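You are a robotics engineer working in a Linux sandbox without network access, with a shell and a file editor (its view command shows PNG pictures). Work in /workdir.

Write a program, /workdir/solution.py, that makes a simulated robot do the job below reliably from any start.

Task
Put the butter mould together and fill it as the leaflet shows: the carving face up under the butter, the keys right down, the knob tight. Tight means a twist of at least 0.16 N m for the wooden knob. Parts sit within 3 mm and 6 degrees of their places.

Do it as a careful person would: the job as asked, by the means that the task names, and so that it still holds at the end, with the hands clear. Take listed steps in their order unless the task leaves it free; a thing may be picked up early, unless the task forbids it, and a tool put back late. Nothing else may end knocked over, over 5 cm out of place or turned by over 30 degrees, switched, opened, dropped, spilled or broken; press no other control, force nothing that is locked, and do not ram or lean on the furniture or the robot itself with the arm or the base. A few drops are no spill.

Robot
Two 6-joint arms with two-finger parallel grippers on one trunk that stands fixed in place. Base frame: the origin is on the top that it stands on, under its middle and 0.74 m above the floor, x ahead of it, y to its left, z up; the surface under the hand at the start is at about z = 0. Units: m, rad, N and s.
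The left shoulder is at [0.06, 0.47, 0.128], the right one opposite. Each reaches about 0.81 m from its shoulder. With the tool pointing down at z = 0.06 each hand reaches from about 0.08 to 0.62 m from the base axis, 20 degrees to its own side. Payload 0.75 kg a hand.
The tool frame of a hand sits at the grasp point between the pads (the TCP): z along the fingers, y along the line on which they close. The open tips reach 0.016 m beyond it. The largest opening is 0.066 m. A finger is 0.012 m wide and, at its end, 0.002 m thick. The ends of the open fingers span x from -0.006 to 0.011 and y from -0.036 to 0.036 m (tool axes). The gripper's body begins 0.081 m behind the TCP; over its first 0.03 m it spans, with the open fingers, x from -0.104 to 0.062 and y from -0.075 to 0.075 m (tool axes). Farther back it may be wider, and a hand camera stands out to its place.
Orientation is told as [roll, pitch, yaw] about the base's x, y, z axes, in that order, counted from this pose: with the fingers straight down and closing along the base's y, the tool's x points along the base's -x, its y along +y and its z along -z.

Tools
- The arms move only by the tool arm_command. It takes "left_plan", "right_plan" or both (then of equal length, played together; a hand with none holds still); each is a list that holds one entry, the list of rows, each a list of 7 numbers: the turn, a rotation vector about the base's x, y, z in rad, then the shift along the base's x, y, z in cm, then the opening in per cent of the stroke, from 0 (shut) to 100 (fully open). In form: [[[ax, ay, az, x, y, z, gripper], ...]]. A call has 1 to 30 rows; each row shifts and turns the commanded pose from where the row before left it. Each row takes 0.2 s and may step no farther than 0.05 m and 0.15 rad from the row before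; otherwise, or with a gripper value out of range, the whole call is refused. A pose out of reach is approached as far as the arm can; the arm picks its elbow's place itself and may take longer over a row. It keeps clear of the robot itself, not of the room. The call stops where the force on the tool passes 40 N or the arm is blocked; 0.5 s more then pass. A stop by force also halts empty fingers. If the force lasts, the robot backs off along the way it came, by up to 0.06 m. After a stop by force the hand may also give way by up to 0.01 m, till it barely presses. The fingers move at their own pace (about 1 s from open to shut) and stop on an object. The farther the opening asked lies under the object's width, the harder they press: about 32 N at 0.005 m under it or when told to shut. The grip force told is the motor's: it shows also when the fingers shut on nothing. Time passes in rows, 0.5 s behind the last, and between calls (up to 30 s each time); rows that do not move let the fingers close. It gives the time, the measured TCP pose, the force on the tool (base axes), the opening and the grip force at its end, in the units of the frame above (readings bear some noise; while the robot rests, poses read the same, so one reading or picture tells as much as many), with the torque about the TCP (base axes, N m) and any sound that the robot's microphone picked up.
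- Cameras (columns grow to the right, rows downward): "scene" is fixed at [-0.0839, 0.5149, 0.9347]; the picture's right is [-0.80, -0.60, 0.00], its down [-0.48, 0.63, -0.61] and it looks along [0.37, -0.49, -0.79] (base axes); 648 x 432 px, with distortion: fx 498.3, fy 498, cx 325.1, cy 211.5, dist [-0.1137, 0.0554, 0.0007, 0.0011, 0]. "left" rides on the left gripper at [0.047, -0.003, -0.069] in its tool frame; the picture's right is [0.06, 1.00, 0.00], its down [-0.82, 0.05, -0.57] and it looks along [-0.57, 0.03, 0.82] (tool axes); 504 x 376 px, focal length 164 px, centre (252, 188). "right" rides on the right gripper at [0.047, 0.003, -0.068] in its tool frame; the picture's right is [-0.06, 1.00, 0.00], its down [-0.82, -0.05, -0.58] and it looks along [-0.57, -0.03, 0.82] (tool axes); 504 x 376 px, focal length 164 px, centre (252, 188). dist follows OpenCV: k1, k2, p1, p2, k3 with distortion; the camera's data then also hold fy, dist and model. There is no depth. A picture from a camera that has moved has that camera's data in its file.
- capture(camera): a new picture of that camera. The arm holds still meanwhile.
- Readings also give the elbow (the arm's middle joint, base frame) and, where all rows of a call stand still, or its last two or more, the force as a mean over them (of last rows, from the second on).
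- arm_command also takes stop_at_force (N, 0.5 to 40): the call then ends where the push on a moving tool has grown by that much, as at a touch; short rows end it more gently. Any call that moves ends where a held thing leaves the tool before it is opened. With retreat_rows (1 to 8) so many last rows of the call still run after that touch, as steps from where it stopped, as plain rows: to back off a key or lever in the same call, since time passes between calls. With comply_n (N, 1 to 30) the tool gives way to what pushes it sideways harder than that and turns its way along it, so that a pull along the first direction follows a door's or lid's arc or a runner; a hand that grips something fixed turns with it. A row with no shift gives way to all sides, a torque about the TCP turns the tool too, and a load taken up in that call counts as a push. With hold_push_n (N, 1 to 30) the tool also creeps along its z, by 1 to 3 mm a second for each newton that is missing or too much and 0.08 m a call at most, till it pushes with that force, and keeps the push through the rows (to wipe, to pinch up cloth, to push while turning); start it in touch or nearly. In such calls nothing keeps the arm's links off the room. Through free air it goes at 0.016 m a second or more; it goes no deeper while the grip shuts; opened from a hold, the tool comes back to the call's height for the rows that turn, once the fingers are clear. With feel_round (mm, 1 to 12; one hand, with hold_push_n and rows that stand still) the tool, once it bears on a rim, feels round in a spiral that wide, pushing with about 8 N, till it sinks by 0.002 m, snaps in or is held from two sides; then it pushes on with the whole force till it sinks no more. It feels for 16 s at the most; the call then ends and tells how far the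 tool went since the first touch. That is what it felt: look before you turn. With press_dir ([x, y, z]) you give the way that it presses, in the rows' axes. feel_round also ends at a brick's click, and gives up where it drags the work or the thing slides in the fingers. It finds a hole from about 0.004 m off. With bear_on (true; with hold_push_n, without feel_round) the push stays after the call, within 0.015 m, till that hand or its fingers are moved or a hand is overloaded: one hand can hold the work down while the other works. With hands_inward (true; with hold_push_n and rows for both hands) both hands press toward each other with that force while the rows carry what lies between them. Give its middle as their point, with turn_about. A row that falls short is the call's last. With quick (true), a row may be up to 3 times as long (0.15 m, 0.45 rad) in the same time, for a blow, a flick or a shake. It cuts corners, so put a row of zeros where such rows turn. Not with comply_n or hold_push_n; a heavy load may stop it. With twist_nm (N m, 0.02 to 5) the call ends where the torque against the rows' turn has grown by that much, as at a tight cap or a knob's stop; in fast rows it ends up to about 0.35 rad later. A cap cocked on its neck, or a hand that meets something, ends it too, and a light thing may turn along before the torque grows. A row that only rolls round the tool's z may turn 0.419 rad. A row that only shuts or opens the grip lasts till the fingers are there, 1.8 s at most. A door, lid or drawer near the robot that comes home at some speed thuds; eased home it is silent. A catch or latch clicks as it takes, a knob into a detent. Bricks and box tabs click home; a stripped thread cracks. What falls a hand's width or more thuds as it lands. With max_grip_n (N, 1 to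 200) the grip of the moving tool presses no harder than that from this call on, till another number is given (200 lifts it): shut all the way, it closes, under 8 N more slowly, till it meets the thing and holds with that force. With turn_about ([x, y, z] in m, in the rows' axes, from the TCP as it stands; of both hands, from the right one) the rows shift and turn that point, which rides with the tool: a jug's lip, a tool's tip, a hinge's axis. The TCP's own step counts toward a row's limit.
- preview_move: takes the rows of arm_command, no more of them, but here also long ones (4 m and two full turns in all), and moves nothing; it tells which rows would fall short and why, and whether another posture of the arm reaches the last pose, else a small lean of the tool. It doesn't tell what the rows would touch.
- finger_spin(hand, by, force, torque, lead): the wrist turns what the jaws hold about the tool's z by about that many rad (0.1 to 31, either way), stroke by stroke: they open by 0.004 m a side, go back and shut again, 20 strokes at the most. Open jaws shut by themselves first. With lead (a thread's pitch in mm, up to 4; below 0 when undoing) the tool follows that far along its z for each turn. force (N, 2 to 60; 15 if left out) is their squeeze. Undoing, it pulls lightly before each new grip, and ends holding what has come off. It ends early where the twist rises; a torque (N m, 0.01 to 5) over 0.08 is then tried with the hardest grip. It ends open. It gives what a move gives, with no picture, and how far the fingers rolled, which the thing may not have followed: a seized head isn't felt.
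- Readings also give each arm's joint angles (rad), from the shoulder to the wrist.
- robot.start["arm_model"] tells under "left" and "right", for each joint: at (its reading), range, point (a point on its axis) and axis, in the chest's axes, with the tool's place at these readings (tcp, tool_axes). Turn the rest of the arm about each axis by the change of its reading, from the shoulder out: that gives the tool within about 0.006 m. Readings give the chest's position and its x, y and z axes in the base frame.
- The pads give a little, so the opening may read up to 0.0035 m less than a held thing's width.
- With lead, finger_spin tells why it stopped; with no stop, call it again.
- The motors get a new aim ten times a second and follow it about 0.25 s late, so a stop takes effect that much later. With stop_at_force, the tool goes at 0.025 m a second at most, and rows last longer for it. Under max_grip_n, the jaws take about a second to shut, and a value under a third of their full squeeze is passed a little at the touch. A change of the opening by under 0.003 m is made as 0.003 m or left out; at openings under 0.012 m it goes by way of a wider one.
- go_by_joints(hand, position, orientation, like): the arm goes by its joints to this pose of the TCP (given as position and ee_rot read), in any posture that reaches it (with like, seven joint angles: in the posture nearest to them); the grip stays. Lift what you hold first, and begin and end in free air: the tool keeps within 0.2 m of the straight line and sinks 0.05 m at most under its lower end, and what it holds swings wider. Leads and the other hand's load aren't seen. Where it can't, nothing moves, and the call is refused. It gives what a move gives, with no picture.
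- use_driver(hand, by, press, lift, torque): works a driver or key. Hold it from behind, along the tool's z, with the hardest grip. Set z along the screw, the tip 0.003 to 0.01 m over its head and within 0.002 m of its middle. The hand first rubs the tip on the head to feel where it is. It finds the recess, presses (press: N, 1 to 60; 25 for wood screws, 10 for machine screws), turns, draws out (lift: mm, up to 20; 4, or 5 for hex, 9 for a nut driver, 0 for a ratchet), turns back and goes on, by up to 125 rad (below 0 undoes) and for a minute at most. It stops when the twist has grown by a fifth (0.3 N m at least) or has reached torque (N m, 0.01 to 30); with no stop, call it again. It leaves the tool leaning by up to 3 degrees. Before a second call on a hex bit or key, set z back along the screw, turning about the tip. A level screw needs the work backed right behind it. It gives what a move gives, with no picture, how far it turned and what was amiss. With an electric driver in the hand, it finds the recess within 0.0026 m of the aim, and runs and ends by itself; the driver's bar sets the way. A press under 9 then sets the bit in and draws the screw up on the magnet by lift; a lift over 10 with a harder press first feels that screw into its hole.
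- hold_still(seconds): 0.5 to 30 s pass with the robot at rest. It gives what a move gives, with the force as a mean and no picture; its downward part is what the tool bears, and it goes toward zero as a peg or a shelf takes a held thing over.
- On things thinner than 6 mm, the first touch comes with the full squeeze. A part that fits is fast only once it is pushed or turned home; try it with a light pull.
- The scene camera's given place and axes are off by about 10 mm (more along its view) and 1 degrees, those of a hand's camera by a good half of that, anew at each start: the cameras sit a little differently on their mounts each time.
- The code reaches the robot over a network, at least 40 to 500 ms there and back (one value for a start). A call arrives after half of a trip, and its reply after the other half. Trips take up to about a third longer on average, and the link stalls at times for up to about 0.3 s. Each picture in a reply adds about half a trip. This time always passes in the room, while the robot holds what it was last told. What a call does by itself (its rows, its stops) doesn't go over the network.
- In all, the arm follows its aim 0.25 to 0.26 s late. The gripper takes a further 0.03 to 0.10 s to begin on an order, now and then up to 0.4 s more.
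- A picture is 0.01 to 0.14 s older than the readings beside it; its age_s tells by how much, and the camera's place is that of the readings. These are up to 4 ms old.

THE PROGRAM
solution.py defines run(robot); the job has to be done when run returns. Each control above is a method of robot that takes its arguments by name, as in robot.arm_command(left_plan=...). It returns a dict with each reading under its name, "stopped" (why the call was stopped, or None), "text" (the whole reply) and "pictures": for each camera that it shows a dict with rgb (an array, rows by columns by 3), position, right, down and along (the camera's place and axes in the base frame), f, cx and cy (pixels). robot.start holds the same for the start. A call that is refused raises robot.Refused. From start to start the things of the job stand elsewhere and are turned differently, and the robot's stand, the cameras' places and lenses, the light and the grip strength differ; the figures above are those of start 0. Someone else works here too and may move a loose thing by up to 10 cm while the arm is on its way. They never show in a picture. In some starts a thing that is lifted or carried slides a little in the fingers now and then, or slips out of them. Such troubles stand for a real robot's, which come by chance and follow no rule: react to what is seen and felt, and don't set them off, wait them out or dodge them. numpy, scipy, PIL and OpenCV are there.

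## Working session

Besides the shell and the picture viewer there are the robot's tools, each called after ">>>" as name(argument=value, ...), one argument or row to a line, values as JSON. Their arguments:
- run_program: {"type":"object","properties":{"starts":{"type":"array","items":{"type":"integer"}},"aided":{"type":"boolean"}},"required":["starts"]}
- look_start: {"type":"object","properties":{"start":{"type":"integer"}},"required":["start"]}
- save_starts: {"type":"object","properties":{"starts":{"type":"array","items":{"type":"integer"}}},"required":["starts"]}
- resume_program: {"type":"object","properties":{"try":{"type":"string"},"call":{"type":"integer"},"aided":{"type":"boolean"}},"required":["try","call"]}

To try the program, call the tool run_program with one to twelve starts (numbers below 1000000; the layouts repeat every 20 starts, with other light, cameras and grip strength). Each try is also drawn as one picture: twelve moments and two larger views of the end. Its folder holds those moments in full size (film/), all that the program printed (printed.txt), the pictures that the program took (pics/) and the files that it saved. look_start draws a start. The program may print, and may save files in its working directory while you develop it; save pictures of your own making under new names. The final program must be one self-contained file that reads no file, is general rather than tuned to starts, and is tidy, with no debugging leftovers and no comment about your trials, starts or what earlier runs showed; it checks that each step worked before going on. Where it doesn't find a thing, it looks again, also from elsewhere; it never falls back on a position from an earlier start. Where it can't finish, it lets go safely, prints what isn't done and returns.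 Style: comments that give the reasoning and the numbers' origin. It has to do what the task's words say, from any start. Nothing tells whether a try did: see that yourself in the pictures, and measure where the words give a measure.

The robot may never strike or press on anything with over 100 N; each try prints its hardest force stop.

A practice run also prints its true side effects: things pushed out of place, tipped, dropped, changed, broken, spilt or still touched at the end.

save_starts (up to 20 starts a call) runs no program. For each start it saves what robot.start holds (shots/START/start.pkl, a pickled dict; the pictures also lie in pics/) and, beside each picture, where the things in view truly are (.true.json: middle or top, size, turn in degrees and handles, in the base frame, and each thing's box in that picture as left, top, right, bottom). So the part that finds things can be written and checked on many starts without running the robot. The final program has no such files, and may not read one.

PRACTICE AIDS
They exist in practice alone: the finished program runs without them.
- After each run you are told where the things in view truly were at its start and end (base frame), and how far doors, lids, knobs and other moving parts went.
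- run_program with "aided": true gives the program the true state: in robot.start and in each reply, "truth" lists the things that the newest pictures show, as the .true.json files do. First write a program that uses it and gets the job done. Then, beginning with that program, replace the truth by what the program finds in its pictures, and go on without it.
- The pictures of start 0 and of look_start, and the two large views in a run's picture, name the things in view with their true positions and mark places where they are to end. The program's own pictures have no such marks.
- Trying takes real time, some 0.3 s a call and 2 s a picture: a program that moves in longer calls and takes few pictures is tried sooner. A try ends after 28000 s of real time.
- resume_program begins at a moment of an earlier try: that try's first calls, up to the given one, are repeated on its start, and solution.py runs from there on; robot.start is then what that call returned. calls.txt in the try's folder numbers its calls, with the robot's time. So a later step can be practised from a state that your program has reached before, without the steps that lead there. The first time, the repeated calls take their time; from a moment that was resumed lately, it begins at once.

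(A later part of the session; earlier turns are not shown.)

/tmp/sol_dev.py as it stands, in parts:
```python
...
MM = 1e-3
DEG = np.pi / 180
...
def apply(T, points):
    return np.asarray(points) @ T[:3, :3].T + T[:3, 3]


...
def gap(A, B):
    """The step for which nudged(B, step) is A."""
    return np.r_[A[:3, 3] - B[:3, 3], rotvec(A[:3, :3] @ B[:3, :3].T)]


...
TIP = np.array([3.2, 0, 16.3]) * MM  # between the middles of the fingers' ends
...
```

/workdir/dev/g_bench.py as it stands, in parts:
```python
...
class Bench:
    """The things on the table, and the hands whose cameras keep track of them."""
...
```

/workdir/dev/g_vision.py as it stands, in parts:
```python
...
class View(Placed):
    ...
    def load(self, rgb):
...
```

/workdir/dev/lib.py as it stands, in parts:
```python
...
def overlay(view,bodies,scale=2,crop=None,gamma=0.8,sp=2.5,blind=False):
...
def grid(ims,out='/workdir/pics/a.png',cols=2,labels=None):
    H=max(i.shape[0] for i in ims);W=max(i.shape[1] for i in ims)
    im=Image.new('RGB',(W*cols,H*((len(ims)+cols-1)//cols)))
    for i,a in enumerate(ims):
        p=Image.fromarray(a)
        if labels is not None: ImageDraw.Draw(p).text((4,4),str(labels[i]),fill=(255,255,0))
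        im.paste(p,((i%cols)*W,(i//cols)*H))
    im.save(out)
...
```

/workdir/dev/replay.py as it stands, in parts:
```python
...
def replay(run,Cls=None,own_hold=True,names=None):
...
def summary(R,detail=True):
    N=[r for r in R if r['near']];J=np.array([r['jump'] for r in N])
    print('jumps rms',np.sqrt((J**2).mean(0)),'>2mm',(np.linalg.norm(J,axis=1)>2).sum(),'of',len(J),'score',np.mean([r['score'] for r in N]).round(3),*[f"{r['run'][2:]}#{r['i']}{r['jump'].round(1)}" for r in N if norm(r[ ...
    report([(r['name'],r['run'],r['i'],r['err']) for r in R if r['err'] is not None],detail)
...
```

```bash
cd /workdir && cat dev/x_dev.py dev/build.py dev/lg.py && cat dev/t25.py dev/replay.py dev/variants.txt && ls runs 2>/dev/null | tail -5; ls; ps aux | grep python | head
```

```text
# ---- development shim: logs, checkpoints
import pickle, io, os, time, traceback, json
CFG = json.load(open('/workdir/dev/cfg.json')) if os.path.exists('/workdir/dev/cfg.json') else {}
np.set_printoptions(linewidth=200, suppress=True, precision=2)
LOG = dict(views=[], lines=[], calls=0, truth=None, t=0, label='')
def note(*a):
    LOG['lines'].append(f"[{LOG['calls']} {LOG['t']:.0f}s] " + ' '.join(str(x) for x in a))
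class Proxy:
    def __init__(s, robot): s.r = robot; s.start = robot.start; s.Refused = robot.Refused
    def __getattr__(s, name):
        def call(**k):
            try: r = getattr(s.r, name)(**k)
            except s.r.Refused as e: note('REFUSED', name, e); raise
            LOG['calls'] += 1; LOG['t'] = r.get('t', LOG['t']); LOG['reply'] = r
            if r.get('truth') is not None and name == 'capture': _moved(r['truth']); LOG['truth'] = r['truth']
            if r.get('stopped'): note('STOPPED', name, r['stopped'])
            if r.get('sound') or 'ound' in r.get('text', '').replace('round', ''): note('SOUND', r.get('sound'), [l for l in r['text'].split('\n') if 'ound' in l])
            if name not in ('arm_command', 'capture', 'go_by_joints'): note(name, k, r['text'][:700].replace('\n', ' | '))
            return r
        return call
SEEN = []
def _moved(truth):
    new = [t for t in truth if not any(t['name'] == o['name'] and norm(np.array(t['centre']) - o['centre']) < 0.0025 and abs(wrap(t['yaw'] - o['yaw'], 360)) < 3 and abs(t['tilt'] - o['tilt']) < 3 for o in SEEN)]
    if new and LOG['label'] != 'survey' and SEEN: note('   true', *[f"{t['name'].split()[-2]} {t['centre']} {t['yaw']} {t['tilt']};" for t in new])
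    SEEN.extend(new)
def _names(): return {id(v): k for k, v in globals().items() if isinstance(v, (Shape, type)) and k[0] != '_' and (isinstance(v, Shape) or v.__module__ == __name__)}
def dumps(o):
    N = _names(); f = io.BytesIO()
    class P(pickle.Pickler):
        def persistent_id(s, x): return 'ROBOT' if isinstance(x, Proxy) else N.get(id(x))
    P(f).dump(o); return f.getvalue()
def loads(b, robot=None):
    class U(pickle.Unpickler):
        def persistent_load(s, k): return robot if k == 'ROBOT' else globals()[k]
    return U(io.BytesIO(b)).load()
def rel(job, T):
    A = inv(job.plinth.T) @ T; R = A[:3, :3]
    if R[0, 0] < 0: R = R @ rot(Z * np.pi)
    return f'{A[:3, 3] / MM - [0, 0, 22]} {rotvec(R) / DEG}'
def wrap_method(cls, name, after, before=None):
    f = getattr(cls, name)
    def g(s, *a, **k):
        if before: before(s, *a, **k)
        try: r = f(s, *a, **k)
        except Trouble:
            if name in ('watch', 'check_loose'): after(s, None, *a, **k)
            raise
        after(s, r, *a, **k); return r
    setattr(cls, name, g)
def keep(job, hand, view, tag=''):
    B = job.bodies
    e = dict(rgb=view.rgb, T=view.T, told=view.told, q=view.q, f=view.f, blind=np.packbits(view.blind), side=hand.side, width=view.width, call=LOG['calls'], label=LOG['label'] + tag,
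        bodies=[(b.shape, b.T, b.name) for b in B], seats=[b.seat for b in B], load=B.index(hand.load) if hand.load else None, hold=hand.load.local if hand.load else None, mount=hand.mount, lens=hand.lens, truth=LOG['truth'])
    if LOG['views'] and LOG['views'][-1]['rgb'] is view.rgb: LOG['views'][-1] = e
    else: LOG['views'].append(e)
def _look(s, view, hand, *a):
    keep(s, hand, view); LOG['view'] = view
    o = f'look#{len(LOG["views"]) - 1} {view.score:.2f} left {hand.leftover * 1000}'
    if hand.load: o += f'\n      load {hand.load.score:.2f} at {rel(s, hand.load.T)} tips {apply(hand.grasp, TIP) / MM} {rotvec(hand.grasp[:3, :3] @ GRASPS[hand.load.shape].pose(np.sign(hand.load.local[0, 1]) * -1, 0)[:3, :3].T) / DEG}'
    note(o)
def _watch(s, view, hand):
    keep(s, hand, LOG['view']); o = f'\n      mould {s.plinth.score:.2f} at {gap(s.plinth.T, LOG.setdefault("plinth", s.plinth.T))[[0, 1, 5]] / [MM, MM, DEG]}'
    if hand.load: o += f'\n      now {rel(s, hand.load.T)}'
    for b in s.seated():
        if b.shape in (END_BOARD, KNOB, PRESSER) or not hand.load: o += f'\n      {b.name[:2]} {gap(b.local, b.seat) / np.repeat([MM, DEG], 3)}'
    LOG['lines'][-1] += o
def _loose(s, r, hand, body, *a):
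    keep(s, hand, LOG['view']); LOG['lines'].append(f'      {body.name} {body.score:.2f} at {rel(s, body.T)}')
class Stop(Exception): pass
def install():
    global best_fit
    wrap_method(Bench, 'look', _look); wrap_method(Bench, 'watch', _watch); wrap_method(Bench, 'check_loose', _loose)
    wrap_method(Bench, 'glance', lambda s, v, hand, *a: keep(s, hand, v, ' glance'))
    wrap_method(Bench, 'locate', lambda s, r, b, v, *a: note('locate', b.name, r, f'{b.score:.2f} at', rel(s, b.T), len(v)))
    wrap_method(Bench, 'map_table', lambda s, r, v: note('mapped', np.array([b.score for b in s.bodies]), np.array([[w.score for w in v[h]] for h in s.hands]).ravel(), 'leaflet', rel(s, s.leaflet.T)))
    wrap_method(Worker, 'plan', lambda s, r, hand, body, *a, **k: note('plan', hand.side, body.name, f'{r[0]:.2f}', r[1], None if r[2] is None else f'z {r[2][:3, 2]} x {r[2][:3, 0]}'))
    bf = best_fit
    def best_fit(item, doubt, views, bodies, reach, hiding=(), guesses=(), judge=support):
        T = item.T; b = judge(views, bodies, hiding) if judge is not support else 0
        r = bf(item, doubt, views, bodies, reach, hiding, guesses, judge)
        if isinstance(item, Body) and guesses: note('wide', NAMES.get(item.shape, item.name), f'{float(b):.2f} to {r[0]:.2f} at', gap(item.T, T) / np.repeat([MM, DEG], 3))
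        return r
    wrap_method(Bench, 'confirm', lambda s, r, v, b: note('confirmed', b.name, f'{b.score:.2f} at n', len(matches(v, [b], s.others(b)))))
    def _mv(s, r, *T, n='', **k):
        p = s.load.local[:3, 3] if s.load else TIP; T = [t for t in T if np.ndim(t) == 2]
        note(n, s.side[0], 'off', (apply(s.T, p) - apply(T[-1], p)) / MM, gap(s.T, T[-1])[3:] / DEG, f'q2 {s.q[2]:.2f}', f'tw {s.twist:.2f} w {s.width / MM:.1f}')
    for n in ('travel', 'move'): wrap_method(Hand, n, lambda s, r, *T, n=n, **k: _mv(s, r, *T, n=n))
    def _bring(s, r, *T, **k): LOG['lines'][-1] = LOG['lines'][-1].split(' move ')[0] + f' bring miss {r} now {rel(s, s.hand.load.T)} trim {s.trim / MM}'
    wrap_method(Worker, 'bring', _bring)
    wrap_method(Worker, 'enter', lambda s, r, *a, **k: note('entered', s.trim / MM))
    wrap_method(Hand, 'grip', lambda s, r, o, **k: note('grip', f'{o / MM:.0f} -> {s.width / MM:.1f}', LOG['reply'].get(s.side + '_grasp_force')))
    advance = Job.advance
    def _advance(job):
        i = LOG['i']; LOG['i'] += 1; LOG['job'] = job
        LOG['label'] = 'survey' if not job.mapped else 'search' if job.lost else 'review' if not job.reviewed else NAMES[job.due()[0][0]] if job.due() else 'end'
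        LOG['checks'][i] = (LOG['calls'], dumps(job)); LOG['steps'].append(f"{i}:{LOG['label'].split()[0]}@{LOG['calls']}")
        if i >= CFG.get('last', 999) or LOG['troubles'] > CFG.get('troubles', 6): raise Stop
        note('=====', i, LOG['label'])
        try: return advance(job)
        except Trouble as t:
            note('TROUBLE', t); LOG['troubles'] += 1; LOG['steps'].append('!'); raise
    Job.advance = _advance
_run = run
def run(robot):
    global Job
    install(); robot = Proxy(robot); LOG.update(i=0, checks={}, steps=[], troubles=0); cls = Job
    try:
        if CFG.get('resume'):
            old = pickle.load(open(f"/workdir/runs/{CFG['resume']}/checks.pkl", 'rb')); LOG['i'] = first = CFG['first']
            job = loads(old[first][1], robot); LOG['calls'] = old[first][0]
            LOG['checks'] = {k: v for k, v in old.items() if k < first}
            cls.__new__ = lambda c, *a: job; cls.__init__ = lambda s, r: None
        if robot.start.get('truth'): _moved(robot.start['truth'])
        _run(robot)
    except Stop: pass
    except Exception:
        note(traceback.format_exc()); print(traceback.format_exc()[-600:])
    print(' '.join(LOG['steps']), f"t {LOG['t']:.0f} cpu {time.process_time():.0f}")
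    open('log.txt', 'w').write('\n'.join(LOG['lines']) + '\n'); open('views.pkl', 'wb').write(dumps(LOG['views'])); pickle.dump(LOG['checks'], open('checks.pkl', 'wb'))
import sys,os,json
parts=['g_geom','g_shape','g_models','g_vision','g_hand','g_bench','g_job']
s=''.join(open(f'/workdir/dev/{p}.py').read() for p in parts if os.path.exists(f'/workdir/dev/{p}.py'))
cfg={}
for a in sys.argv[1:]:
    if '=' in a:
        k,v=a.split('=');cfg[k]=int(v) if v.lstrip('-').isdigit() else v
    else: s+='\n\n'+open(f'/workdir/dev/{a}.py').read()
s=s.replace("CFG = json.load(open('/workdir/dev/cfg.json')) if os.path.exists('/workdir/dev/cfg.json') else {}",f'CFG = {cfg!r}')
open('/workdir/solution.py','w').write(s);compile(s,'solution.py','exec');print(s.count('\n'),'lines')
import sys,glob,re
# lg.py run step[,step] [maxlines] : compact log of steps
f=(glob.glob(f'/workdir/runs/{sys.argv[1]}/log.txt')+glob.glob(f'/workdir/runs/{sys.argv[1]}*/log.txt'))[0];steps=sys.argv[2].split(',');on=False;out=[]
for l in open(f).read().split('\n'):
    m=re.search(r'===== (\d+)',l)
    if m: on=m.group(1) in steps
    if on:
        l=re.sub(r'\[(\d+) \d+s\]',r'\1',l);l=re.sub(r' +',' ',l).replace('[ ','[').replace(' ]',']')
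        l=re.sub(r"-?\d+\.\d\d+",lambda m:m.group(0) if m.string[m.end():m.end()+3] in (" at"," le") else f"{float(m.group(0)):.1f}",l) if 'fine' not in sys.argv else l
        if 'left [' in l and 'all' not in sys.argv: l=l[:l.index(' left [')]
        if l.startswith(' ') and out and not l.startswith(' File'): out[-1]+=' |'+l
        else: out.append(l)
a=[x for x in sys.argv[3:] if ':' in x]
if a: i,j=a[0].split(':');out=out[int(i) if i else None:int(j) if j else None]
if 'looks' in sys.argv: out=[l for l in out if ' move ' not in l and ' travel ' not in l]
print('\n'.join(l[:260] for l in out))
exec(open('/workdir/dev/replay.py').read())
import inspect,textwrap
SRC=open('/workdir/dev/g_bench.py').read()
def variant(*subs):
    s=SRC
    for a,b in subs:
        assert a in s,a
        s=s.replace(a,b)
    g=dict(globals());exec(s,g);B=g['Bench']
    return type('V',(Job,),{k:v for k,v in B.__dict__.items() if callable(v) and not isinstance(v,staticmethod) and k!='__init__'})
VAR=eval(open('/workdir/dev/variants.txt').read())
for k in sys.argv[1:]:
    C=variant(*VAR[k]);t=time.time();R=[x for r in GOOD for x in replay(r,C,own_hold='fixed' not in k)];print('=====',k,int(time.time()-t));summary(R);pickle.dump(R,open(f'/tmp/R_{k}.pkl','wb'));sys.stdout.flush()
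exec(open('/workdir/dev/holdset.py').read())
import time
def entries(run): return loads(open(rundir(run)+'/views.pkl','rb').read())
def startno(run): return int(rundir(run).split('start')[-1])
def mapped_job(run):
    """A job mapped by the present code from the run's survey pictures (cached)."""
    f=f"/tmp/mapped_{os.path.basename(rundir(run))}.pkl"
    if not os.path.exists(f):
        E=[e for e in entries(run) if e['label'].startswith('survey')][-18:]
        job=Job(fake(startno(run)));V={h:[] for h in job.hands}
        for e in E:
            h=job.left if e['side']=='left' else job.right;v=mkview(e);h.lens=e['lens'];h.lenses=[e['lens']];h.q=e['q'];v.T=h.T@h.mount;h.mask(v);V[h].append(v)
        job.map_table(V)
        for h in job.hands: h.robot=None
        open(f,'wb').write(dumps(job))
    return loads(open(f,'rb').read())
def replay(run,Cls=None,own_hold=True,names=None):
    job=mapped_job(run)
    if Cls: job.__class__=Cls
    E=entries(run);lastP=None;prev=None;out=[];n=0
    for i,e in enumerate(E):
        if e['label'].startswith('survey') or 'glance' in e['label']: continue
        h=job.left if e['side']=='left' else job.right
        rp=[T for s,T,_ in e['bodies'] if s is PLINTH][0];to=job.plinth.T@inv(rp)
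        def mine(shape,T): return min((b for b in job.bodies if b.shape is shape and b.seat is None),key=lambda b:(b.carrier is not h,norm((b.T-T)[:3,3])),default=None)
        v=mkview(e);h.q=e['q'];h.width=e['width']
        if h.load and e['load'] is None:
            b=h.hand_off(job.plinth);T=to@min((T for s,T,_ in e['bodies'] if s is b.shape),key=lambda T:norm((to@T-b.T)[:3,3]))
            seat=min((s[1] for s in job.steps if s[0] is b.shape),key=lambda s:norm((job.plinth.T@s-T)[:3,3]))
            if norm((job.plinth.T@seat-T)[:3,3])<0.012:
                b.seat=seat if b.shape is not KNOB else inv(job.plinth.T)@T;b.local=b.seat
            else: b.ride(None);b.T=T
        if e['load'] is not None and not h.load:
            s,T,_=e['bodies'][e['load']];b=mine(s,to@T)
            if b is None: break
            b.ride(h);b.local=e['hold'];h.load=b;b.score=.75;n=0
        if h.load and (not own_hold or h.load.shape is SIDE_BOARD): h.load.local=e['hold']
        for b in job.seated(KNOB): b.seat=b.local=inv(rp)@[T for s,T,_ in e['bodies'] if s is KNOB][0]
        def capture():
            v.T=h.T@h.mount;h.mask(v);return v
        h.capture=capture;job.hand=h;pre=h.T;near=norm((h.T-job.plinth.T)[:2,3])<0.13
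        try:
            if near: job.watch(h)
            elif h.load: job.look(h)
            else:
                b=min((b for b in job.bodies if b.shape in NAMES and b.seat is None),key=lambda b:norm((b.T-h.T)[:3,3]));job.look(h,[b])
        except Trouble as t: print(run,i,t)
        r=dict(run=os.path.basename(rundir(run)),i=i,near=near,jump=(apply(h.T,[0,0,.05])-apply(pre,[0,0,.05]))/MM,score=support([v],job.others(h.load)) if near else 0,err=None,name=None)
        if h.load and e['truth'] and near:
            P=[t for t in e['truth'] if t['name']=='mould plinth'];P=P[0] if P else lastP;lastP=P
            v.fix=pose(np.array(P['centre'])-[0,0,.011],yaw=(P['yaw']+90)*DEG if abs(P['yaw']+90)>1.5 else 0)@inv(job.plinth.T);v.L=h.load
            c=apply(v.fix@h.load.T,h.load.shape.centre);C=[t for t in e['truth'] if t['name']==TN[h.load.name]]
            v.true=min(C,key=lambda t:norm(np.array(t['centre'])-c)) if C else None
            r['err']=err(v,h.load.T);r['name']=h.load.name
        out.append(r);del h.capture
    return out
def summary(R,detail=True):
    N=[r for r in R if r['near']];J=np.array([r['jump'] for r in N])
    print('jumps rms',np.sqrt((J**2).mean(0)),'>2mm',(np.linalg.norm(J,axis=1)>2).sum(),'of',len(J),'score',np.mean([r['score'] for r in N]).round(3),*[f"{r['run'][2:]}#{r['i']}{r['jump'].round(1)}" for r in N if norm(r['jump'])>2.3][:12])
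    report([(r['name'],r['run'],r['i'],r['err']) for r in R if r['err'] is not None],detail)
GOOD=[r for r in RUNS if not r.endswith(('029_start3','029_start5','029_start2','029_start0','029_start4'))]
dict(new=[],oldreg=[("view = self.look(hand)","view = self.look(hand, parts)")])
029_start9
030_start4
030_start7
031_start4
031_start7
all.txt
dev
old
pics
runs
shots
solution.py
start0
agent     7660  0.0  0.0   4320  2648 ?        S    08:47   0:00 grep python
```

```bash
cd /workdir && cat dev/lib.py dev/holdset.py dev/show.py
```

```text
import pickle,sys,os
for _f in ('g_geom','g_shape','g_models','g_vision','g_hand','g_bench','g_job'):
  if os.path.exists(f'/workdir/dev/{_f}.py'):
    exec(compile(open(f'/workdir/dev/{_f}.py').read(),_f,'exec'))
from PIL import Image,ImageDraw
np.set_printoptions(linewidth=200,suppress=True,precision=2)
def truth_bodies(things):
    out=[]
    M={'mould plinth':PLINTH,'end board':END_BOARD,'side board':SIDE_BOARD,'walnut key':KEY,'carved block':BLOCK,'butter block':BUTTER,'presser plate':PRESSER,'wooden knob':KNOB,'mould board':MOULD_TRAY,'butter board':BUTTER_TRAY}
    for t in things:
        if t['name'] in M:
            c=t['centre'];out.append(Body(M[t['name']],pose([c[0],c[1],t['foot_top_z'][0]],yaw=(t['yaw']+90)*DEG),t['name']))
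    return out
def start_truth(s):
    import json
    return json.load(open(f'/workdir/shots/{s%20}/pics/000_scene.true.json'))['things']
def overlay(view,bodies,scale=2,crop=None,gamma=0.8,sp=2.5,blind=False):
    a=(255*(view.rgb/255.)**gamma).astype(np.uint8)
    if blind: a=np.where(view.blind[...,None],a//2+np.array([60,0,0],np.uint8),a)
    x0,y0,x1,y1=crop or (0,0,*view.size)
    im=Image.fromarray(a).crop((x0,y0,x1,y1)).resize((int((x1-x0)*scale),int((y1-y0)*scale)),Image.BICUBIC);d=ImageDraw.Draw(im)
    for b in bodies:
        e=Edges(view,b,[o for o in bodies if o is not b],sp)
        for (u,v) in (e.uv+0.5-[x0,y0])*scale: d.rectangle([u-0.5,v-0.5,u+0.5,v+0.5],fill=(0,255,255))
    return np.array(im)
def grid(ims,out='/workdir/pics/a.png',cols=2,labels=None):
    H=max(i.shape[0] for i in ims);W=max(i.shape[1] for i in ims)
    im=Image.new('RGB',(W*cols,H*((len(ims)+cols-1)//cols)))
    for i,a in enumerate(ims):
        p=Image.fromarray(a)
        if labels is not None: ImageDraw.Draw(p).text((4,4),str(labels[i]),fill=(255,255,0))
        im.paste(p,((i%cols)*W,(i//cols)*H))
    im.save(out)
def dark_mask(v):
    g=cv2.GaussianBlur(v.rgb,(0,0),1.5).astype(int)
    m=((g.max(2)<75)&(g[...,0]-g[...,2]<12))|(g.max(2)<35)
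    m=cv2.morphologyEx(m.astype(np.uint8),cv2.MORPH_OPEN,np.ones((7,7)))
    n,l=cv2.connectedComponents(m);keep=set(l[:,0])|set(l[:,-1])|set(l[-1]);keep.discard(0)
    return cv2.dilate(np.isin(l,list(keep)).astype(np.uint8),np.ones((7,7)))>0
def load_cams(runs=('007_start1','007_start15','007_start18')):
    out=[]
    for r in runs:
        P=pickle.load(open(f'/workdir/runs/{r}/cams.pkl','rb'));B=truth_bodies(start_truth(P['s']));V=[]
        for e in P['views']:
            v=View(e['pic']);v.T=e['T'];v.blind=dark_mask(v);v.hand=e['hand'];v.sharp=not(P['s']==18 and e['hand']=='left');V.append(v)
        out.append((B,V))
    return out
def ortho(items,o,a,b,ra,rb,px=6,top=6,lift=1.5,tick=10):
    """items: (view, body, all bodies); plane o+u*a+v*b in the body's frame (mm); seen from the side of a x b"""
    o,a,b=(np.array(t,float) for t in(o,a,b));n=np.cross(a,b)
    U,W=np.meshgrid(np.arange(ra[0],ra[1],1/px)+.5/px,np.arange(rb[1],rb[0],-1/px)-.5/px)
    L=(o+U[...,None]*a+W[...,None]*b)*MM;c=[]
    for v,body,B in items:
        cen=apply(body.T,L.mean((0,1)));d=v.T[:3,3]-cen;cs=unit(d)@body.T[:3,:3]@n
        uv,dep=v.project(apply(body.T,L[::20,::20].reshape(-1,3)))
        if cs>0.25 and v.sharp and v.shows(uv,dep).mean()>0.6: c.append((cs**0.8/norm(d),v,body,B))
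    c.sort(key=lambda t:-t[0]);acc=0;wt=1e-9
    for s,v,body,B in c[:top]:
        P=apply(body.T,L);uv,dep=v.project(P);im=cv2.remap(v.rgb.astype(np.float32),uv.astype(np.float32),None,cv2.INTER_CUBIC)
        w=v.shows(uv,dep).astype(np.float32);Ps=apply(body.T,L[::4,::4]+n*lift*MM);hid=np.zeros(Ps.shape[:2],bool)
        for ob in B:
            if ob.shape not in (MOULD_TRAY,BUTTER_TRAY) or body is ob: hid|=ob.hides(v.T[:3,3],Ps.reshape(-1,3)).reshape(hid.shape)
        w=w*(1.001-cv2.resize(hid.astype(np.float32),w.shape[::-1]))*s**4
        acc=acc+im*w[...,None];wt=wt+w
    im=np.clip(acc/wt[...,None],0,255);lo,hi=np.percentile(im,[0.5,99.5]);im=(255*np.clip((im-lo)/(hi-lo),0,1)**0.7).astype(np.uint8)
    p=Image.fromarray(im);d=ImageDraw.Draw(p)
    for u in range(int(np.ceil(ra[0]/tick))*tick,int(ra[1]),tick):
        d.text(((u-ra[0])*px+2,0),str(u),fill=(0,255,255))
        for w in range(int(np.ceil(rb[0]/tick))*tick,int(rb[1]),tick):
            x,y=(u-ra[0])*px,(rb[1]-w)*px;d.line([x-2,y,x+2,y],fill=(0,255,255));d.line([x,y-2,x,y+2],fill=(0,255,255));d.text((0,y-5),str(w),fill=(0,255,255))
    return np.array(p)
class Fake:
    def __init__(s,start): s.start=start
def fake(s): return Fake(pickle.load(open(f'/workdir/shots/{s%20}/start.pkl','rb')))
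def survey_data(run):
    P=pickle.load(open(f'/workdir/runs/{run}/log.pkl','rb'));H={s:Hand(Fake(P['start']),s) for s in('left','right')};V={'left':[],'right':[]}
    for e in P['log']:
        T=e['told'];v=View(dict(rgb=e['rgb'],f=e['f'],cx=252,cy=188,position=T[:3,3],right=T[:3,0],down=T[:3,1],along=T[:3,2]));v.q=e['q'];v.width=0.066;v.hand=H[e['side']];V[e['side']].append(v);H[e['side']].lenses=[e['lens']]
    return P,H,V
_src=open('/workdir/dev/x_dev.py').read()
exec(_src[_src.index('import pickle'):_src.index('def install')])
import glob
def rundir(run):
    run=str(run)
    return run if os.path.isdir(run) else (glob.glob(f'/workdir/runs/{run}')+glob.glob(f'/workdir/runs/{run}*'))[0]
def load_views(run):
    out=[]
    for e in loads(open(rundir(run)+'/views.pkl','rb').read()):
        T=e['told'];v=View(dict(rgb=e['rgb'],f=e['f'],cx=252,cy=188,position=T[:3,3],right=T[:3,0],down=T[:3,1],along=T[:3,2]))
        v.T=e['T'];v.q=e['q'];v.width=e['width'];v.e=e;v.blind=np.unpackbits(e['blind']).reshape(v.blind.shape)>0
        v.bodies=[Body(*b) for b in e['bodies']];v.score=1;out.append(v)
    return out
def load_job(run,i): return loads(pickle.load(open(rundir(run)+'/checks.pkl','rb'))[i][1])
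def finger_blind(v):
    h=Hand.__new__(Hand);h.lens=v.e['mount'];h.errors=np.zeros(15);h.mask(v)
def plot(series,w=640,h=260,title='',xy=False):
    im=Image.new('RGB',(w,h),'white');d=ImageDraw.Draw(im);cols=['red','blue','green','orange','purple','black']
    S=[(np.asarray(s[0],float),np.asarray(s[1],float)) if xy else (np.arange(len(s)),np.asarray(s,float)) for s in series]
    x0,x1=min(s[0].min() for s in S),max(s[0].max() for s in S);y0,y1=min(s[1].min() for s in S),max(s[1].max() for s in S)
    f=lambda x,y:(35+(x-x0)/(x1-x0+1e-9)*(w-45),h-15-(y-y0)/(y1-y0+1e-9)*(h-30))
    for y in np.linspace(y0,y1,5): d.line([f(x0,y),f(x1,y)],fill=(220,220,220));d.text((0,f(x0,y)[1]-5),f'{y:.1f}',fill='black')
    for x in np.linspace(x0,x1,5): d.text((f(x,y0)[0]-12,h-12),f'{x:.1f}',fill='black')
    for (x,y),c in zip(S,cols*5):
        P=[f(a,b) for a,b in zip(x,y)];d.line(P,fill=c)
        for p in P: d.rectangle([p[0]-1,p[1]-1,p[0]+1,p[1]+1],fill=c)
    d.text((50,0),title,fill='black');return np.array(im)
exec(open('/workdir/dev/lib.py').read())
TN={'end board':'end board','side board':'side board','key':'walnut key','carved block':'carved block','butter':'butter block','presser':'presser plate','knob':'wooden knob'}
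def mkview(e):
    T=e['told'];v=View(dict(rgb=e['rgb'],f=e['f'],cx=252,cy=188,position=T[:3,3],right=T[:3,0],down=T[:3,1],along=T[:3,2]))
    v.T=e['T'];v.q=e['q'];v.width=e['width'];v.e=e;v.bodies=[Body(*b) for b in e['bodies']];v.score=1;return v
def holdviews(runs,names=None):
    for r in runs:
        E=loads(open(rundir(r)+'/views.pkl','rb').read());last=None
        for i,e in enumerate(E):
            k=e['load']
            if k is None or e['truth'] is None: last=None;continue
            name=NAMES[e['bodies'][k][0]]
            if names and name not in names: last=None;continue
            v=mkview(e);L=v.bodies[k];v.name=name;v.i=i;v.run=r.split('/')[-1];v.L=L;finger_blind(v)
            v.tool=v.T@inv(e['mount']);L.T=v.tool@e['hold']
            P=[t for t in e['truth'] if t['name']=='mould plinth'];P=P[0] if P else lastP;lastP=P
            plinth=[b for b in v.bodies if b.shape is PLINTH][0];v.plinth=plinth
            v.fix=pose(np.array(P['centre'])-[0,0,.011],yaw=(P['yaw']+90)*DEG if abs(P['yaw']+90)>1.5 else 0)@inv(plinth.T)
            c=apply(v.fix@L.T,L.shape.centre);C=[t for t in e['truth'] if t['name']==TN[name]]
            v.true=min(C,key=lambda t:norm(np.array(t['centre'])-c)) if C else None
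            if v.true and norm(np.array(v.true['centre'])-c)>0.03: v.true=None
            seats=e.get('seats')
            v.others=[b for j,b in enumerate(v.bodies) if j!=k and b.shape in NAMES and (seats[j] is not None if seats else norm((b.T-plinth.T)[:2,3])<0.09)]
            v.first=last!=(k,e['side']);last=(k,e['side']);v.near=norm((L.T-plinth.T)[:2,3])<0.12
            yield v
def err(v,T):
    if v.true is None: return None
    A=v.fix@T;tilt=np.degrees(np.arccos(min(A[2,2],1)))
    return np.r_[(apply(A,v.L.shape.centre)-v.true['centre'])/MM,tilt-v.true['tilt']]
RUNS=sorted(glob.glob('/workdir/runs/029*')+glob.glob('/workdir/runs/030*'))
def report(R,detail=True):
    for name in TN:
        E=[e for e in R if e[0]==name]
        if not E: continue
        A=np.array([e[3] for e in E]);print(name,len(A),'mean',A.mean(0),'sd',A.std(0))
        bad=[e for e in E if abs(e[3][3])>2.2 or norm(e[3][:3]-np.median(A[:,:3],0))>2.8]
        print('   bad',len(bad),*[f'{e[1][2:]}#{e[2]}{e[3].round(1)}' for e in bad[:14]*detail])
exec(open('/workdir/dev/lib.py').read())
# show.py run idx,idx [scale] [crop x0,y0,x1,y1] [raw]
V=load_views(sys.argv[1]);idx=[int(i) for i in sys.argv[2].split(',')];sc=float(sys.argv[3]) if len(sys.argv)>3 else 1.3
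crop=tuple(map(int,sys.argv[4].split(','))) if len(sys.argv)>4 and ',' in sys.argv[4] else None
ims=[];lab=[]
for i in idx:
    v=V[i];finger_blind(v)
    if 'both' in sys.argv: ims.append(overlay(v,[],sc,crop));lab.append('')
    ims.append(overlay(v,[] if 'raw' in sys.argv else v.bodies,sc,crop));lab.append(f"{i} {v.e['label']}")
grid(ims,cols=max(1,min(len(ims),int(1990//ims[0].shape[1]) if 'both' not in sys.argv else 2)),labels=lab)
```

```bash
cd /workdir && ls /tmp/mapped_* 2>/dev/null; ls -la runs/029* -d; cat > dev/t26.py <<'E'
exec(open('/workdir/dev/replay.py').read())
for r in sys.argv[1:]:
    t=time.time();R=replay(r);print('=====',r,int(time.time()-t));summary(R);sys.stdout.flush()
E
export OMP_NUM_THREADS=1 OPENBLAS_NUM_THREADS=1; (timeout 500 python3 dev/t26.py 030_start4 > /tmp/a4.txt 2>&1 &) ; timeout 500 python3 dev/t26.py 030_start7 > /tmp/a7.txt 2>&1; sleep 5; cat /tmp/a4.txt /tmp/a7.txt
```

```text
/tmp/mapped_029_start10.pkl
/tmp/mapped_029_start11.pkl
/tmp/mapped_029_start15.pkl
/tmp/mapped_029_start6.pkl
/tmp/mapped_029_start7.pkl
/tmp/mapped_029_start8.pkl
/tmp/mapped_029_start9.pkl
/tmp/mapped_030_start4.pkl
/tmp/mapped_030_start7.pkl
drwxr-xr-x 4 agent agent 4096 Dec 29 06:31 runs/029_start0
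drwxr-xr-x 4 agent agent 4096 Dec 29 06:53 runs/029_start10
drwxr-xr-x 4 agent agent 4096 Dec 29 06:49 runs/029_start11
drwxr-xr-x 4 agent agent 4096 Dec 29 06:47 runs/029_start15
drwxr-xr-x 4 agent agent 4096 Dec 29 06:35 runs/029_start2
drwxr-xr-x 4 agent agent 4096 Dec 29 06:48 runs/029_start3
drwxr-xr-x 4 agent agent 4096 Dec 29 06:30 runs/029_start4
drwxr-xr-x 4 agent agent 4096 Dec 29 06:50 runs/029_start5
drwxr-xr-x 4 agent agent 4096 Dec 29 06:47 runs/029_start6
drwxr-xr-x 4 agent agent 4096 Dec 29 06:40 runs/029_start7
drwxr-xr-x 4 agent agent 4096 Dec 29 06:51 runs/029_start8
drwxr-xr-x 4 agent agent 4096 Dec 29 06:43 runs/029_start9
===== 030_start7 13
jumps rms [0.52 0.64 0.6 ] >2mm 1 of 25 score 0.767 0_start7#42[-0.4 -1.2  2.2]
end board 10 mean [-0.34 -0.69  0.35 -0.37] sd [0.37 0.44 0.35 0.67]
   bad 0
carved block 6 mean [-1.85 -0.37 -4.32 -0.53] sd [0.39 1.52 0.96 1.59]
   bad 3 0_start7#45[-1.9 -1.2 -3.7 -2.4] 0_start7#46[-1.8  1.  -4.6 -3. ] 0_start7#47[-2.2  2.3 -4.2  1. ]
```

```bash
sleep 45; cat /tmp/a4.txt; ps aux | grep t26 | head -3; free -m
```

```text
agent     7695  0.0  0.0   7696  3256 ?        S    08:47   0:00 timeout 500 python3 dev/t26.py 030_start4
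agent     7720  0.0  0.0   4320  2656 ?        S    08:48   0:00 grep t26
               total        used        free      shared  buff/cache   available
Mem:            3984         522        3093          13         596        3462
Swap:              0           0           0
```

```bash
sleep 60; cat /tmp/a4.txt; ps aux | grep t26 | head -3; tail -n 3 /workdir/runs/030_start4/printed.txt
```

```text
===== 030_start4 73
jumps rms [0.5  0.51 0.52] >2mm 2 of 114 score 0.792
end board 10 mean [-0.12 -1.01  0.21 -0.16] sd [0.31 0.87 0.37 0.62]
   bad 0
side board 21 mean [-0.24 -1.27 -0.44 -0.03] sd [0.63 0.66 0.71 0.64]
   bad 0
key 31 mean [ 0.07  0.21 -0.14 -0.51] sd [0.57 0.6  0.97 1.08]
   bad 4 0_start4#108[-0.4 -0.6 -1.  -2.5] 0_start4#109[ 0.1 -0.  -1.3 -2.5] 0_start4#111[-0.3 -0.5 -0.5 -2.7] 0_start4#112[-0.5 -0.8 -1.5 -2.8]
carved block 6 mean [-0.9  -2.44 -2.88  1.29] sd [0.81 1.82 2.56 0.62]
   bad 2 0_start4#46[-0.8 -5.3 -2.2  1. ] 0_start4#47[ 0.8 -3.3 -8.5  0.3]
butter 5 mean [-0.28  0.34 -0.44  0.75] sd [0.31 0.52 0.27 1.35]
   bad 1 0_start4#137[-0.3 -0.5 -0.9  2.2]
presser 5 mean [-0.21  1.64  1.75 -0.24] sd [0.23 0.4  0.39 0.63]
   bad 0
knob 4 mean [-0.21  1.39  0.03  0.49] sd [0.18 0.19 0.28 0.32]
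   bad 0
agent     7740  0.0  0.0   4320  2640 ?        S    08:49   0:00 grep t26
Trouble: the key does not go in.
The mould is together and filled, and the knob is tight.
0:survey@0 1:end@43 2:end@76 3:carved@108 4:side@137 5:side@197 6:key@267 7:key@306 8:key@345 ! 9:review@412 10:key@415 11:key@444 12:butter@482 13:presser@515 14:knob@546 15:end@696 t 1407 cpu 82
```

```bash
cd /workdir && python3 dev/lg.py 030_start7 3 | cut -c1-220 | head -60; python3 dev/lg.py 030_start4 3 | cut -c1-220 | head -60
```

```text
107 ===== 3 carved block
107 plan left carved block 3.9 0.0 z [0. -0.3 -1.0] x [-0. -1.0 0.3]
109 travel l off [0.0 -1.8 -1.2] [-0.1 -0.2 0.2] q2 1.8 tw -0.0 w 65.1
110 look#39 0.83 | carved block 0.83 at [116.7 389.9 -12.1] [-0.1 -1.1 -9.2]
111 move l off [0.0 -0.5 -0.3] [0.1 0.1 0.2] q2 1.8 tw -0.0 w 65.1
112 look#40 0.84 | carved block 0.84 at [116.6 389.9 -11.8] [-0.1 -1.0 -9.2]
113 move l off [-0.1 0.2 0.0] [0.1 -0.3 0.3] q2 1.8 tw -0.0 w 65.1
114 grip 0 -> 54.0 29.2
115 move l off [-0.9 1.1 -4.0] [0.3 0.3 -0.2] q2 1.8 tw 0.0 w 54.0
116 true carved [0.5, 0.3, 0.0] 81.0 0;
116 look#41 0.80 | load 0.83 at [116.2 390.7 19.1] [-0.2 -0.2 -9.5] tips [0.1 -1.4 3.9] [-14.5 -0.9 0.3]
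117 travel l off [-0.3 0.1 0.2] [0.1 -0.1 -0.1] q2 1.2 tw -0.1 w 53.9
118 true carved [0.3, -0.1, 0.1] 91.0 22;
118 look#42 0.82 | load 0.80 at [0.4 -4.8 107.2] [-21.9 -0.5 0.5] tips [0.1 -1.4 6.3] [-14.9 -0.4 0.1] | mould 0.84 at [0.5 -0.4 0.1] | now [0.5 -5.2 107.4] [-21.8 -0.5 0.6] | en [0.3 -0.1 -0.0 0.1 0.3 0.2] | en [0.4 -0.
119 bring miss [2.1 -0.4 -0.2] now [-2.1 -1.9 87.2] [-21.8 0.0 0.3] trim [0. 0. 0.]
120 true carved [0.3, -0.1, 0.1] 90.0 21;
120 look#43 0.79 | load 0.79 at [-1.9 -2.4 87.5] [-21.9 0.1 0.3] tips [0.1 -1.4 6.3] [-14.9 -0.4 0.1] | mould 0.83 at [0.5 -0.7 0.1] | now [-2.0 -2.2 87.5] [-21.9 0.0 0.3] | en [0.2 -0.2 -0.1 0.3 0.3 -0.3] | en [0.2 -0.1
121 bring miss [0.6 0.2 -0.1] now [-0.6 -2.4 49.1] [-21.9 -0.2 0.3] trim [0. 0. 0.]
122 true carved [0.3, -0.1, 0.1] 90.0 21;
122 look#44 0.82 | load 0.79 at [-0.4 -3.4 49.4] [-21.9 -0.2 0.2] tips [0.1 -1.4 6.3] [-14.9 -0.4 0.1] | mould 0.85 at [0.7 -0.8 0.0] | now [-0.5 -3.2 49.4] [-21.9 -0.2 0.2] | en [-0.0 -0.3 -0.0 0.3 0.2 -0.3] | en [0.3 -
123 bring miss [0.6 0.2 -0.7] now [-0.6 -2.5 23.6] [-22.0 -0.2 0.5] trim [0. 0. 0.]
124 true carved [0.3, -0.1, 0.1] 90.0 27;
124 look#45 0.66 | load 0.75 at [-0.6 -2.8 22.7] [-24.1 0.4 0.0] tips [0.8 -2.1 8.0] [-12.5 -1.1 0.7] | mould 0.75 at [0.5 -0.6 0.1] | now [-0.7 -3.1 22.4] [-24.2 0.4 0.] | en [0.6 -0.3 0.1 -0.1 0.6 -0.1] | en [0.1 0.4 0
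125 bring miss [1.5 -0.9 0.9] now [-1.5 -0.3 11.7] [-10.6 0.1 -0.] trim [0. 0. 0.]
126 true carved [0.3, -0.1, 0.0] 90.0 14;
126 look#46 0.64 | load 0.81 at [-1.0 -2.3 11.1] [-12.6 -0.7 0.3] tips [1.3 -2.2 9.2] [-10.6 -0.3 0.1] | mould 0.76 at [0.7 -1.1 0.1] | now [-1.2 -1.6 10.9] [-12.6 -0.8 0.3] | en [0.2 -0.8 0.1 0.5 -0.0 0.] | en [0.4 0.6 
127 bring miss [-1.7 -1.6 -1.5] now [1.7 1.6 4.0] [0.3 -0.2 -0.1] trim [0. 0. 0.]
128 bring miss [-1.6 -1.7 0.1] now [1.6 1.7 0.8] [0.4 -0.2 -0.0] trim [0. 0. 0.]
129 bring miss [-1.9 -1.4 -2.0] now [1.9 1.4 -0.2] [0.3 -0.3 0.0] trim [0. 0. 0.]
130 true carved [0.3, -0.1, 0.0] 90.0 1;
130 look#47 0.62 | load 0.81 at [2.3 0.1 0.1] [0.4 -0.2 0.0] tips [1.3 -2.2 9.2] [-10.6 -0.3 0.1]
130 wide plinth 0.0 to 0.76 at [-0.0 -1.1 -0.0 -0.0 -0.0 -0.1] | mould 0.77 at [0.8 -2.3 0.1] | now [2.3 1.1 0.1] [0.4 -0.2 0.0] | en [-0. -0.3 -0.0 1.0 -0.1 0.2] | en [0.3 0.3 0.1 -1.0 0.0 -0.]
131 move l off [0.4 -0.2 6.0] [-0.4 -0.3 0.] q2 0.5 tw -0.0 w 53.9
132 grip 64 -> 63.8 0.0
133 move l off [-2.3 -0.5 -2.5] [0.3 0.3 -0.2] q2 0.5 tw -0.0 w 63.8
134 true end [0.3, -0.2, 0.1] -90.0 9; carved [0.3, -0.1, 0.0] 90.0 0;
134 look#48 0.80
134 wide plinth 0.0 to 0.61 at [-0.1 -2.2 0. -0. 0. 0.2] | mould 0.65 at [0.6 -4.6 0.2] | en [-0.2 -0.6 0.1 0.8 0.2 0.8] | en [-0.1 0.7 0.1 -1.0 0.2 0.2] | ca [0.7 0.7 0.1 -0.7 0.2 -0.2]
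135 travel l off [-0.6 -1.2 -0.6] [0.2 -0. 0.4] q2 0.8 tw 0.0 w 63.8
136 look#49 0.66 | mould 0.83 at [1.5 -2.4 0.2] | en [-0.7 -0.6 0.3 7.1 -0.3 0.3] | en [-1.0 -0.1 -0.0 -0.3 -0.1 0.] | ca [1.8 0.4 0.1 0.4 1.1 -1.3]
136 wide carved block 273.7 to 339.12 at [1.3 -3.8 2.6 -1.2 4.7 0.9]
136 TROUBLE the carved block is not in its seat
137 grip 74 -> 63.8 0.0
108 ===== 3 carved block
108 plan left carved block 2.9 0.0 z [0. 0. -1.] x [-0. 1. 0.]
110 travel l off [0.1 0.7 -2.9] [-0.1 -0.3 0.1] q2 1.6 tw 0.0 w 65.1
111 look#39 0.83 | carved block 0.82 at [143.5 296.8 -11.7] [-0.5 -0.4 64.9]
112 move l off [0.8 -0.8 -1.4] [-0.2 -0.3 0.2] q2 1.6 tw -0.0 w 65.1
113 look#40 0.82 | carved block 0.83 at [143.7 296.7 -11.5] [-0.2 -0.3 64.9]
114 move l off [0.6 -0.8 0.4] [-0.2 -0.1 0.2] q2 1.6 tw -0.0 w 65.1
115 grip 0 -> 53.9 32.3
116 move l off [-1.1 0.4 -1.8] [-0.0 0.1 -0.0] q2 1.6 tw -0.0 w 53.9
117 true carved [0.5, 0.3, 0.0] -25.0 0;
117 look#41 0.82 | load 0.80 at [142.5 296.9 21.9] [0.1 0.2 65.1] tips [0.6 -0.1 3.5] [-0.6 -0.1 -0.2]
118 travel l off [-0.6 -1.1 -1.1] [-0.0 -0.0 0.2] q2 1.4 tw -0.0 w 53.9
119 true carved [0.3, 0.0, 0.1] -90.0 22;
119 look#42 0.74 | load 0.81 at [-0.6 -3.5 107.4] [-22.2 -0.0 0.2] tips [0.6 -0.1 3.5] [-0.6 -0.1 -0.2] | mould 0.68 at [0.3 -0.1 -0.0] | now [-0.6 -3.3 107.5] [-22.2 -0. 0.1] | en [-0.2 -0.0 0.0 -0.2 -0.1 0.1] | en [0. 
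120 bring miss [0.2 0.5 0.6] now [-0.2 -2.7 86.3] [-22.0 -0.1 0.1] trim [0. 0. 0.]
121 true carved [0.3, 0.0, 0.1] -90.0 22;
121 look#43 0.69 | load 0.83 at [-0.6 -2.6 87.0] [-22.9 0.1 0.1] tips [0.7 0.1 2.9] [0.3 -0.3 -0.1] | mould 0.79 at [0.2 0.6 0.1] | now [-0.5 -3.4 87.0] [-22.9 0.1 0.] | en [-0.2 -0.1 0.0 0.3 0.1 0.4] | en [-0.2 0.3 -0.0
122 bring miss [-0.2 -0.6 -0.1] now [0.2 -1.6 49.0] [-22.0 0.0 0.2] trim [0. 0. 0.]
123 true carved [0.3, 0.0, 0.1] -90.0 21;
123 look#44 0.66 | load 0.79 at [-0.4 -1.3 47.4] [-20.8 -0.2 0.3] tips [0.6 -0.4 3.5] [-0.8 -0.1 -0.3] | mould 0.68 at [0.3 0.6 0.0] | now [-0.4 -1.2 47.3] [-20.8 -0.2 0.4] | en [-0.3 -0.1 0.0 0.1 -0.1 0.1] | en [-0.0 0.
124 bring miss [-0.0 -0.6 0.7] now [0.0 -1.6 22.2] [-22.0 -0.1 -0.1] trim [0. 0. 0.]
125 true carved [0.3, 0.0, 0.1] -90.0 22;
125 wide carved block 0.7 to 0.66 at [-0.1 -0.1 0.0 -0.8 -0.2 -0.1]
125 look#45 0.58 | load 0.67 at [0.3 -1.1 22.5] [-21.7 -0.2 -0.1] tips [0.6 -0.4 3.5] [-0.8 -0.1 -0.3] | mould 0.79 at [-0.4 0.8 0.1] | now [1.4 -1.6 21.7] [-21.8 -0.4 -0.2] | en [0.2 -0.0 -0.2 -0.9 -0.4 -0.2] | en [1.0 
126 bring miss [-0.1 -1.1 0.4] now [0.1 -0.1 12.2] [-10.7 -0.0 0.2] trim [0. 0. 0.]
127 true carved [0.3, 0.0, 0.0] -90.0 11;
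127 look#46 0.65 | load 0.78 at [-1.1 -0.2 13.2] [-11.4 0.2 0.1] tips [0.7 -0.5 3.3] [-0.3 0.1 -0.0] | mould 0.76 at [-0.1 0.9 0.3] | now [-1.2 -0.3 13.4] [-11.4 0.3 -0.1] | en [-0.3 -0.1 -0.2 1.2 -0.2 0.6] | en [0.3 0.1
128 bring miss [-0.5 -0.8 1.4] now [0.5 0.8 1.1] [-0.2 0.2 0.1] trim [0. 0. 0.]
129 bring miss [-0.5 -0.6 -1.2] now [0.5 0.6 0.7] [-0.1 0.2 0.2] trim [0. 0. 0.]
130 bring miss [-1.2 0.2 -2.9] now [1.2 -0.2 0.7] [-0.3 -0.1 0.2] trim [0. 0. 0.]
131 true carved [0.3, 0.0, 0.0] -89.0 0;
131 look#47 0.61 | load 0.77 at [0.9 -1.1 0.4] [0.2 -0.1 0.3] tips [0.6 0.2 3.5] [-0.9 0.0 -0.1] | mould 0.74 at [-0.1 0.8 0.4] | now [1.1 -1.1 0.4] [0.2 0.0 0.3] | en [-0.6 -0.7 0.2 -0.1 0.1 -0.5] | en [0.1 0.2 -0.1 -0.
132 move l off [-0.2 0. 0.1] [-0.1 0.0 0.] q2 1.1 tw 0.1 w 53.9
133 grip 64 -> 63.9 0.2
134 move l off [-0.6 -0.1 -1.9] [0.2 0.1 -0.1] q2 1.0 tw 0.0 w 63.9
135 look#48 0.69 | mould 0.80 at [0.2 1.4 0.2] | en [-0.9 0.1 0.0 0.9 -0.2 0.2] | en [-0.8 0.7 0.1 -0.0 0.1 0.2] | ca [0.4 -0.6 0.4 1.1 -0.7 0.4]
136 travel l off [-0.0 0.6 -0.5] [0.2 0.2 -0.0] q2 0.8 tw -0.0 w 63.9
137 look#49 0.77 | mould 0.84 at [0.3 0.1 -0.1] | en [-0.4 0.3 -0.1 0.3 0.1 0.6] | en [-0.4 0.6 -0.1 -0.1 -0.3 0.1] | ca [0.1 -0.8 0.1 0.9 -0.8 0.2]
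137 confirmed carved block 0.75 at n 271
```

```bash
cd /workdir && cat > dev/t27.py <<'E'
exec(open('/workdir/dev/replay.py').read())
# replay one run up to a view, keeping overlays for chosen views
run=sys.argv[1];idx=[int(i) for i in sys.argv[2].split(',')];ims=[];lab=[]
E0=entries(run);_e=entries
def entries(r): return E0[:max(idx)+1]
cnt={'i':None}
_ch=Bench.check_hold
def ch(s,hand,view):
    T0=hand.load.local.copy();s0=hand.load.score;_ch(s,hand,view);i=[k for k,e in enumerate(E0) if e is view.e][0]
    if i>=min(idx)-3: print(i,f'{s0:.2f} -> {hand.load.score:.2f} tips',apply(hand.grasp,TIP)/MM,gap(hand.load.local,T0)/np.repeat([MM,DEG],3))
    if i in idx: ims.append(overlay(view,[hand.load],1.3));lab.append(i)
Bench.check_hold=ch
R=replay(run)
for r in R:
    if r['i'] in idx: print(r['i'],r['err'])
grid(ims,cols=3,labels=lab)
E
python3 dev/t27.py 030_start7 42,43,44,45,46,47
```

```text
41 0.75 -> 0.84 tips [ 0.68 -1.95  7.56] [-1.54  0.63  3.36 -0.09 -0.55  0.02]
42 0.84 -> 0.58 tips [ 0.71 -2.08 10.15] [-0.84 -0.06  2.36  0.65  0.02 -0.16]
43 0.58 -> 0.58 tips [ 0.73 -2.07 10.17] [ 0. -0.  0. -0. -0. -0.]
44 0.58 -> 0.71 tips [ 1.37 -2.31 12.33] [-0.77  0.71  2.02 -0.22  0.09 -0.18]
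45 0.71 -> 0.75 tips [ 1.25 -2.48 10.34] [ 0.8  -0.09 -1.72 -0.41  2.79  0.16]
46 0.75 -> 0.72 tips [ 1.25 -2.48 10.35] [-0.  0.  0. -0. -0.  0.]
47 0.72 -> 0.73 tips [ 1.23 -2.49 10.41] [ 0.  0. -0.  0.  0. -0.]
42 [-1.72 -1.91 -3.17 -0.33]
43 [-1.13 -0.88 -4.01  0.76]
44 [-2.33 -1.54 -6.24  0.8 ]
45 [-1.89 -1.23 -3.7  -2.38]
46 [-1.8   1.02 -4.56 -2.99]
47 [-2.22  2.31 -4.23  0.99]
```

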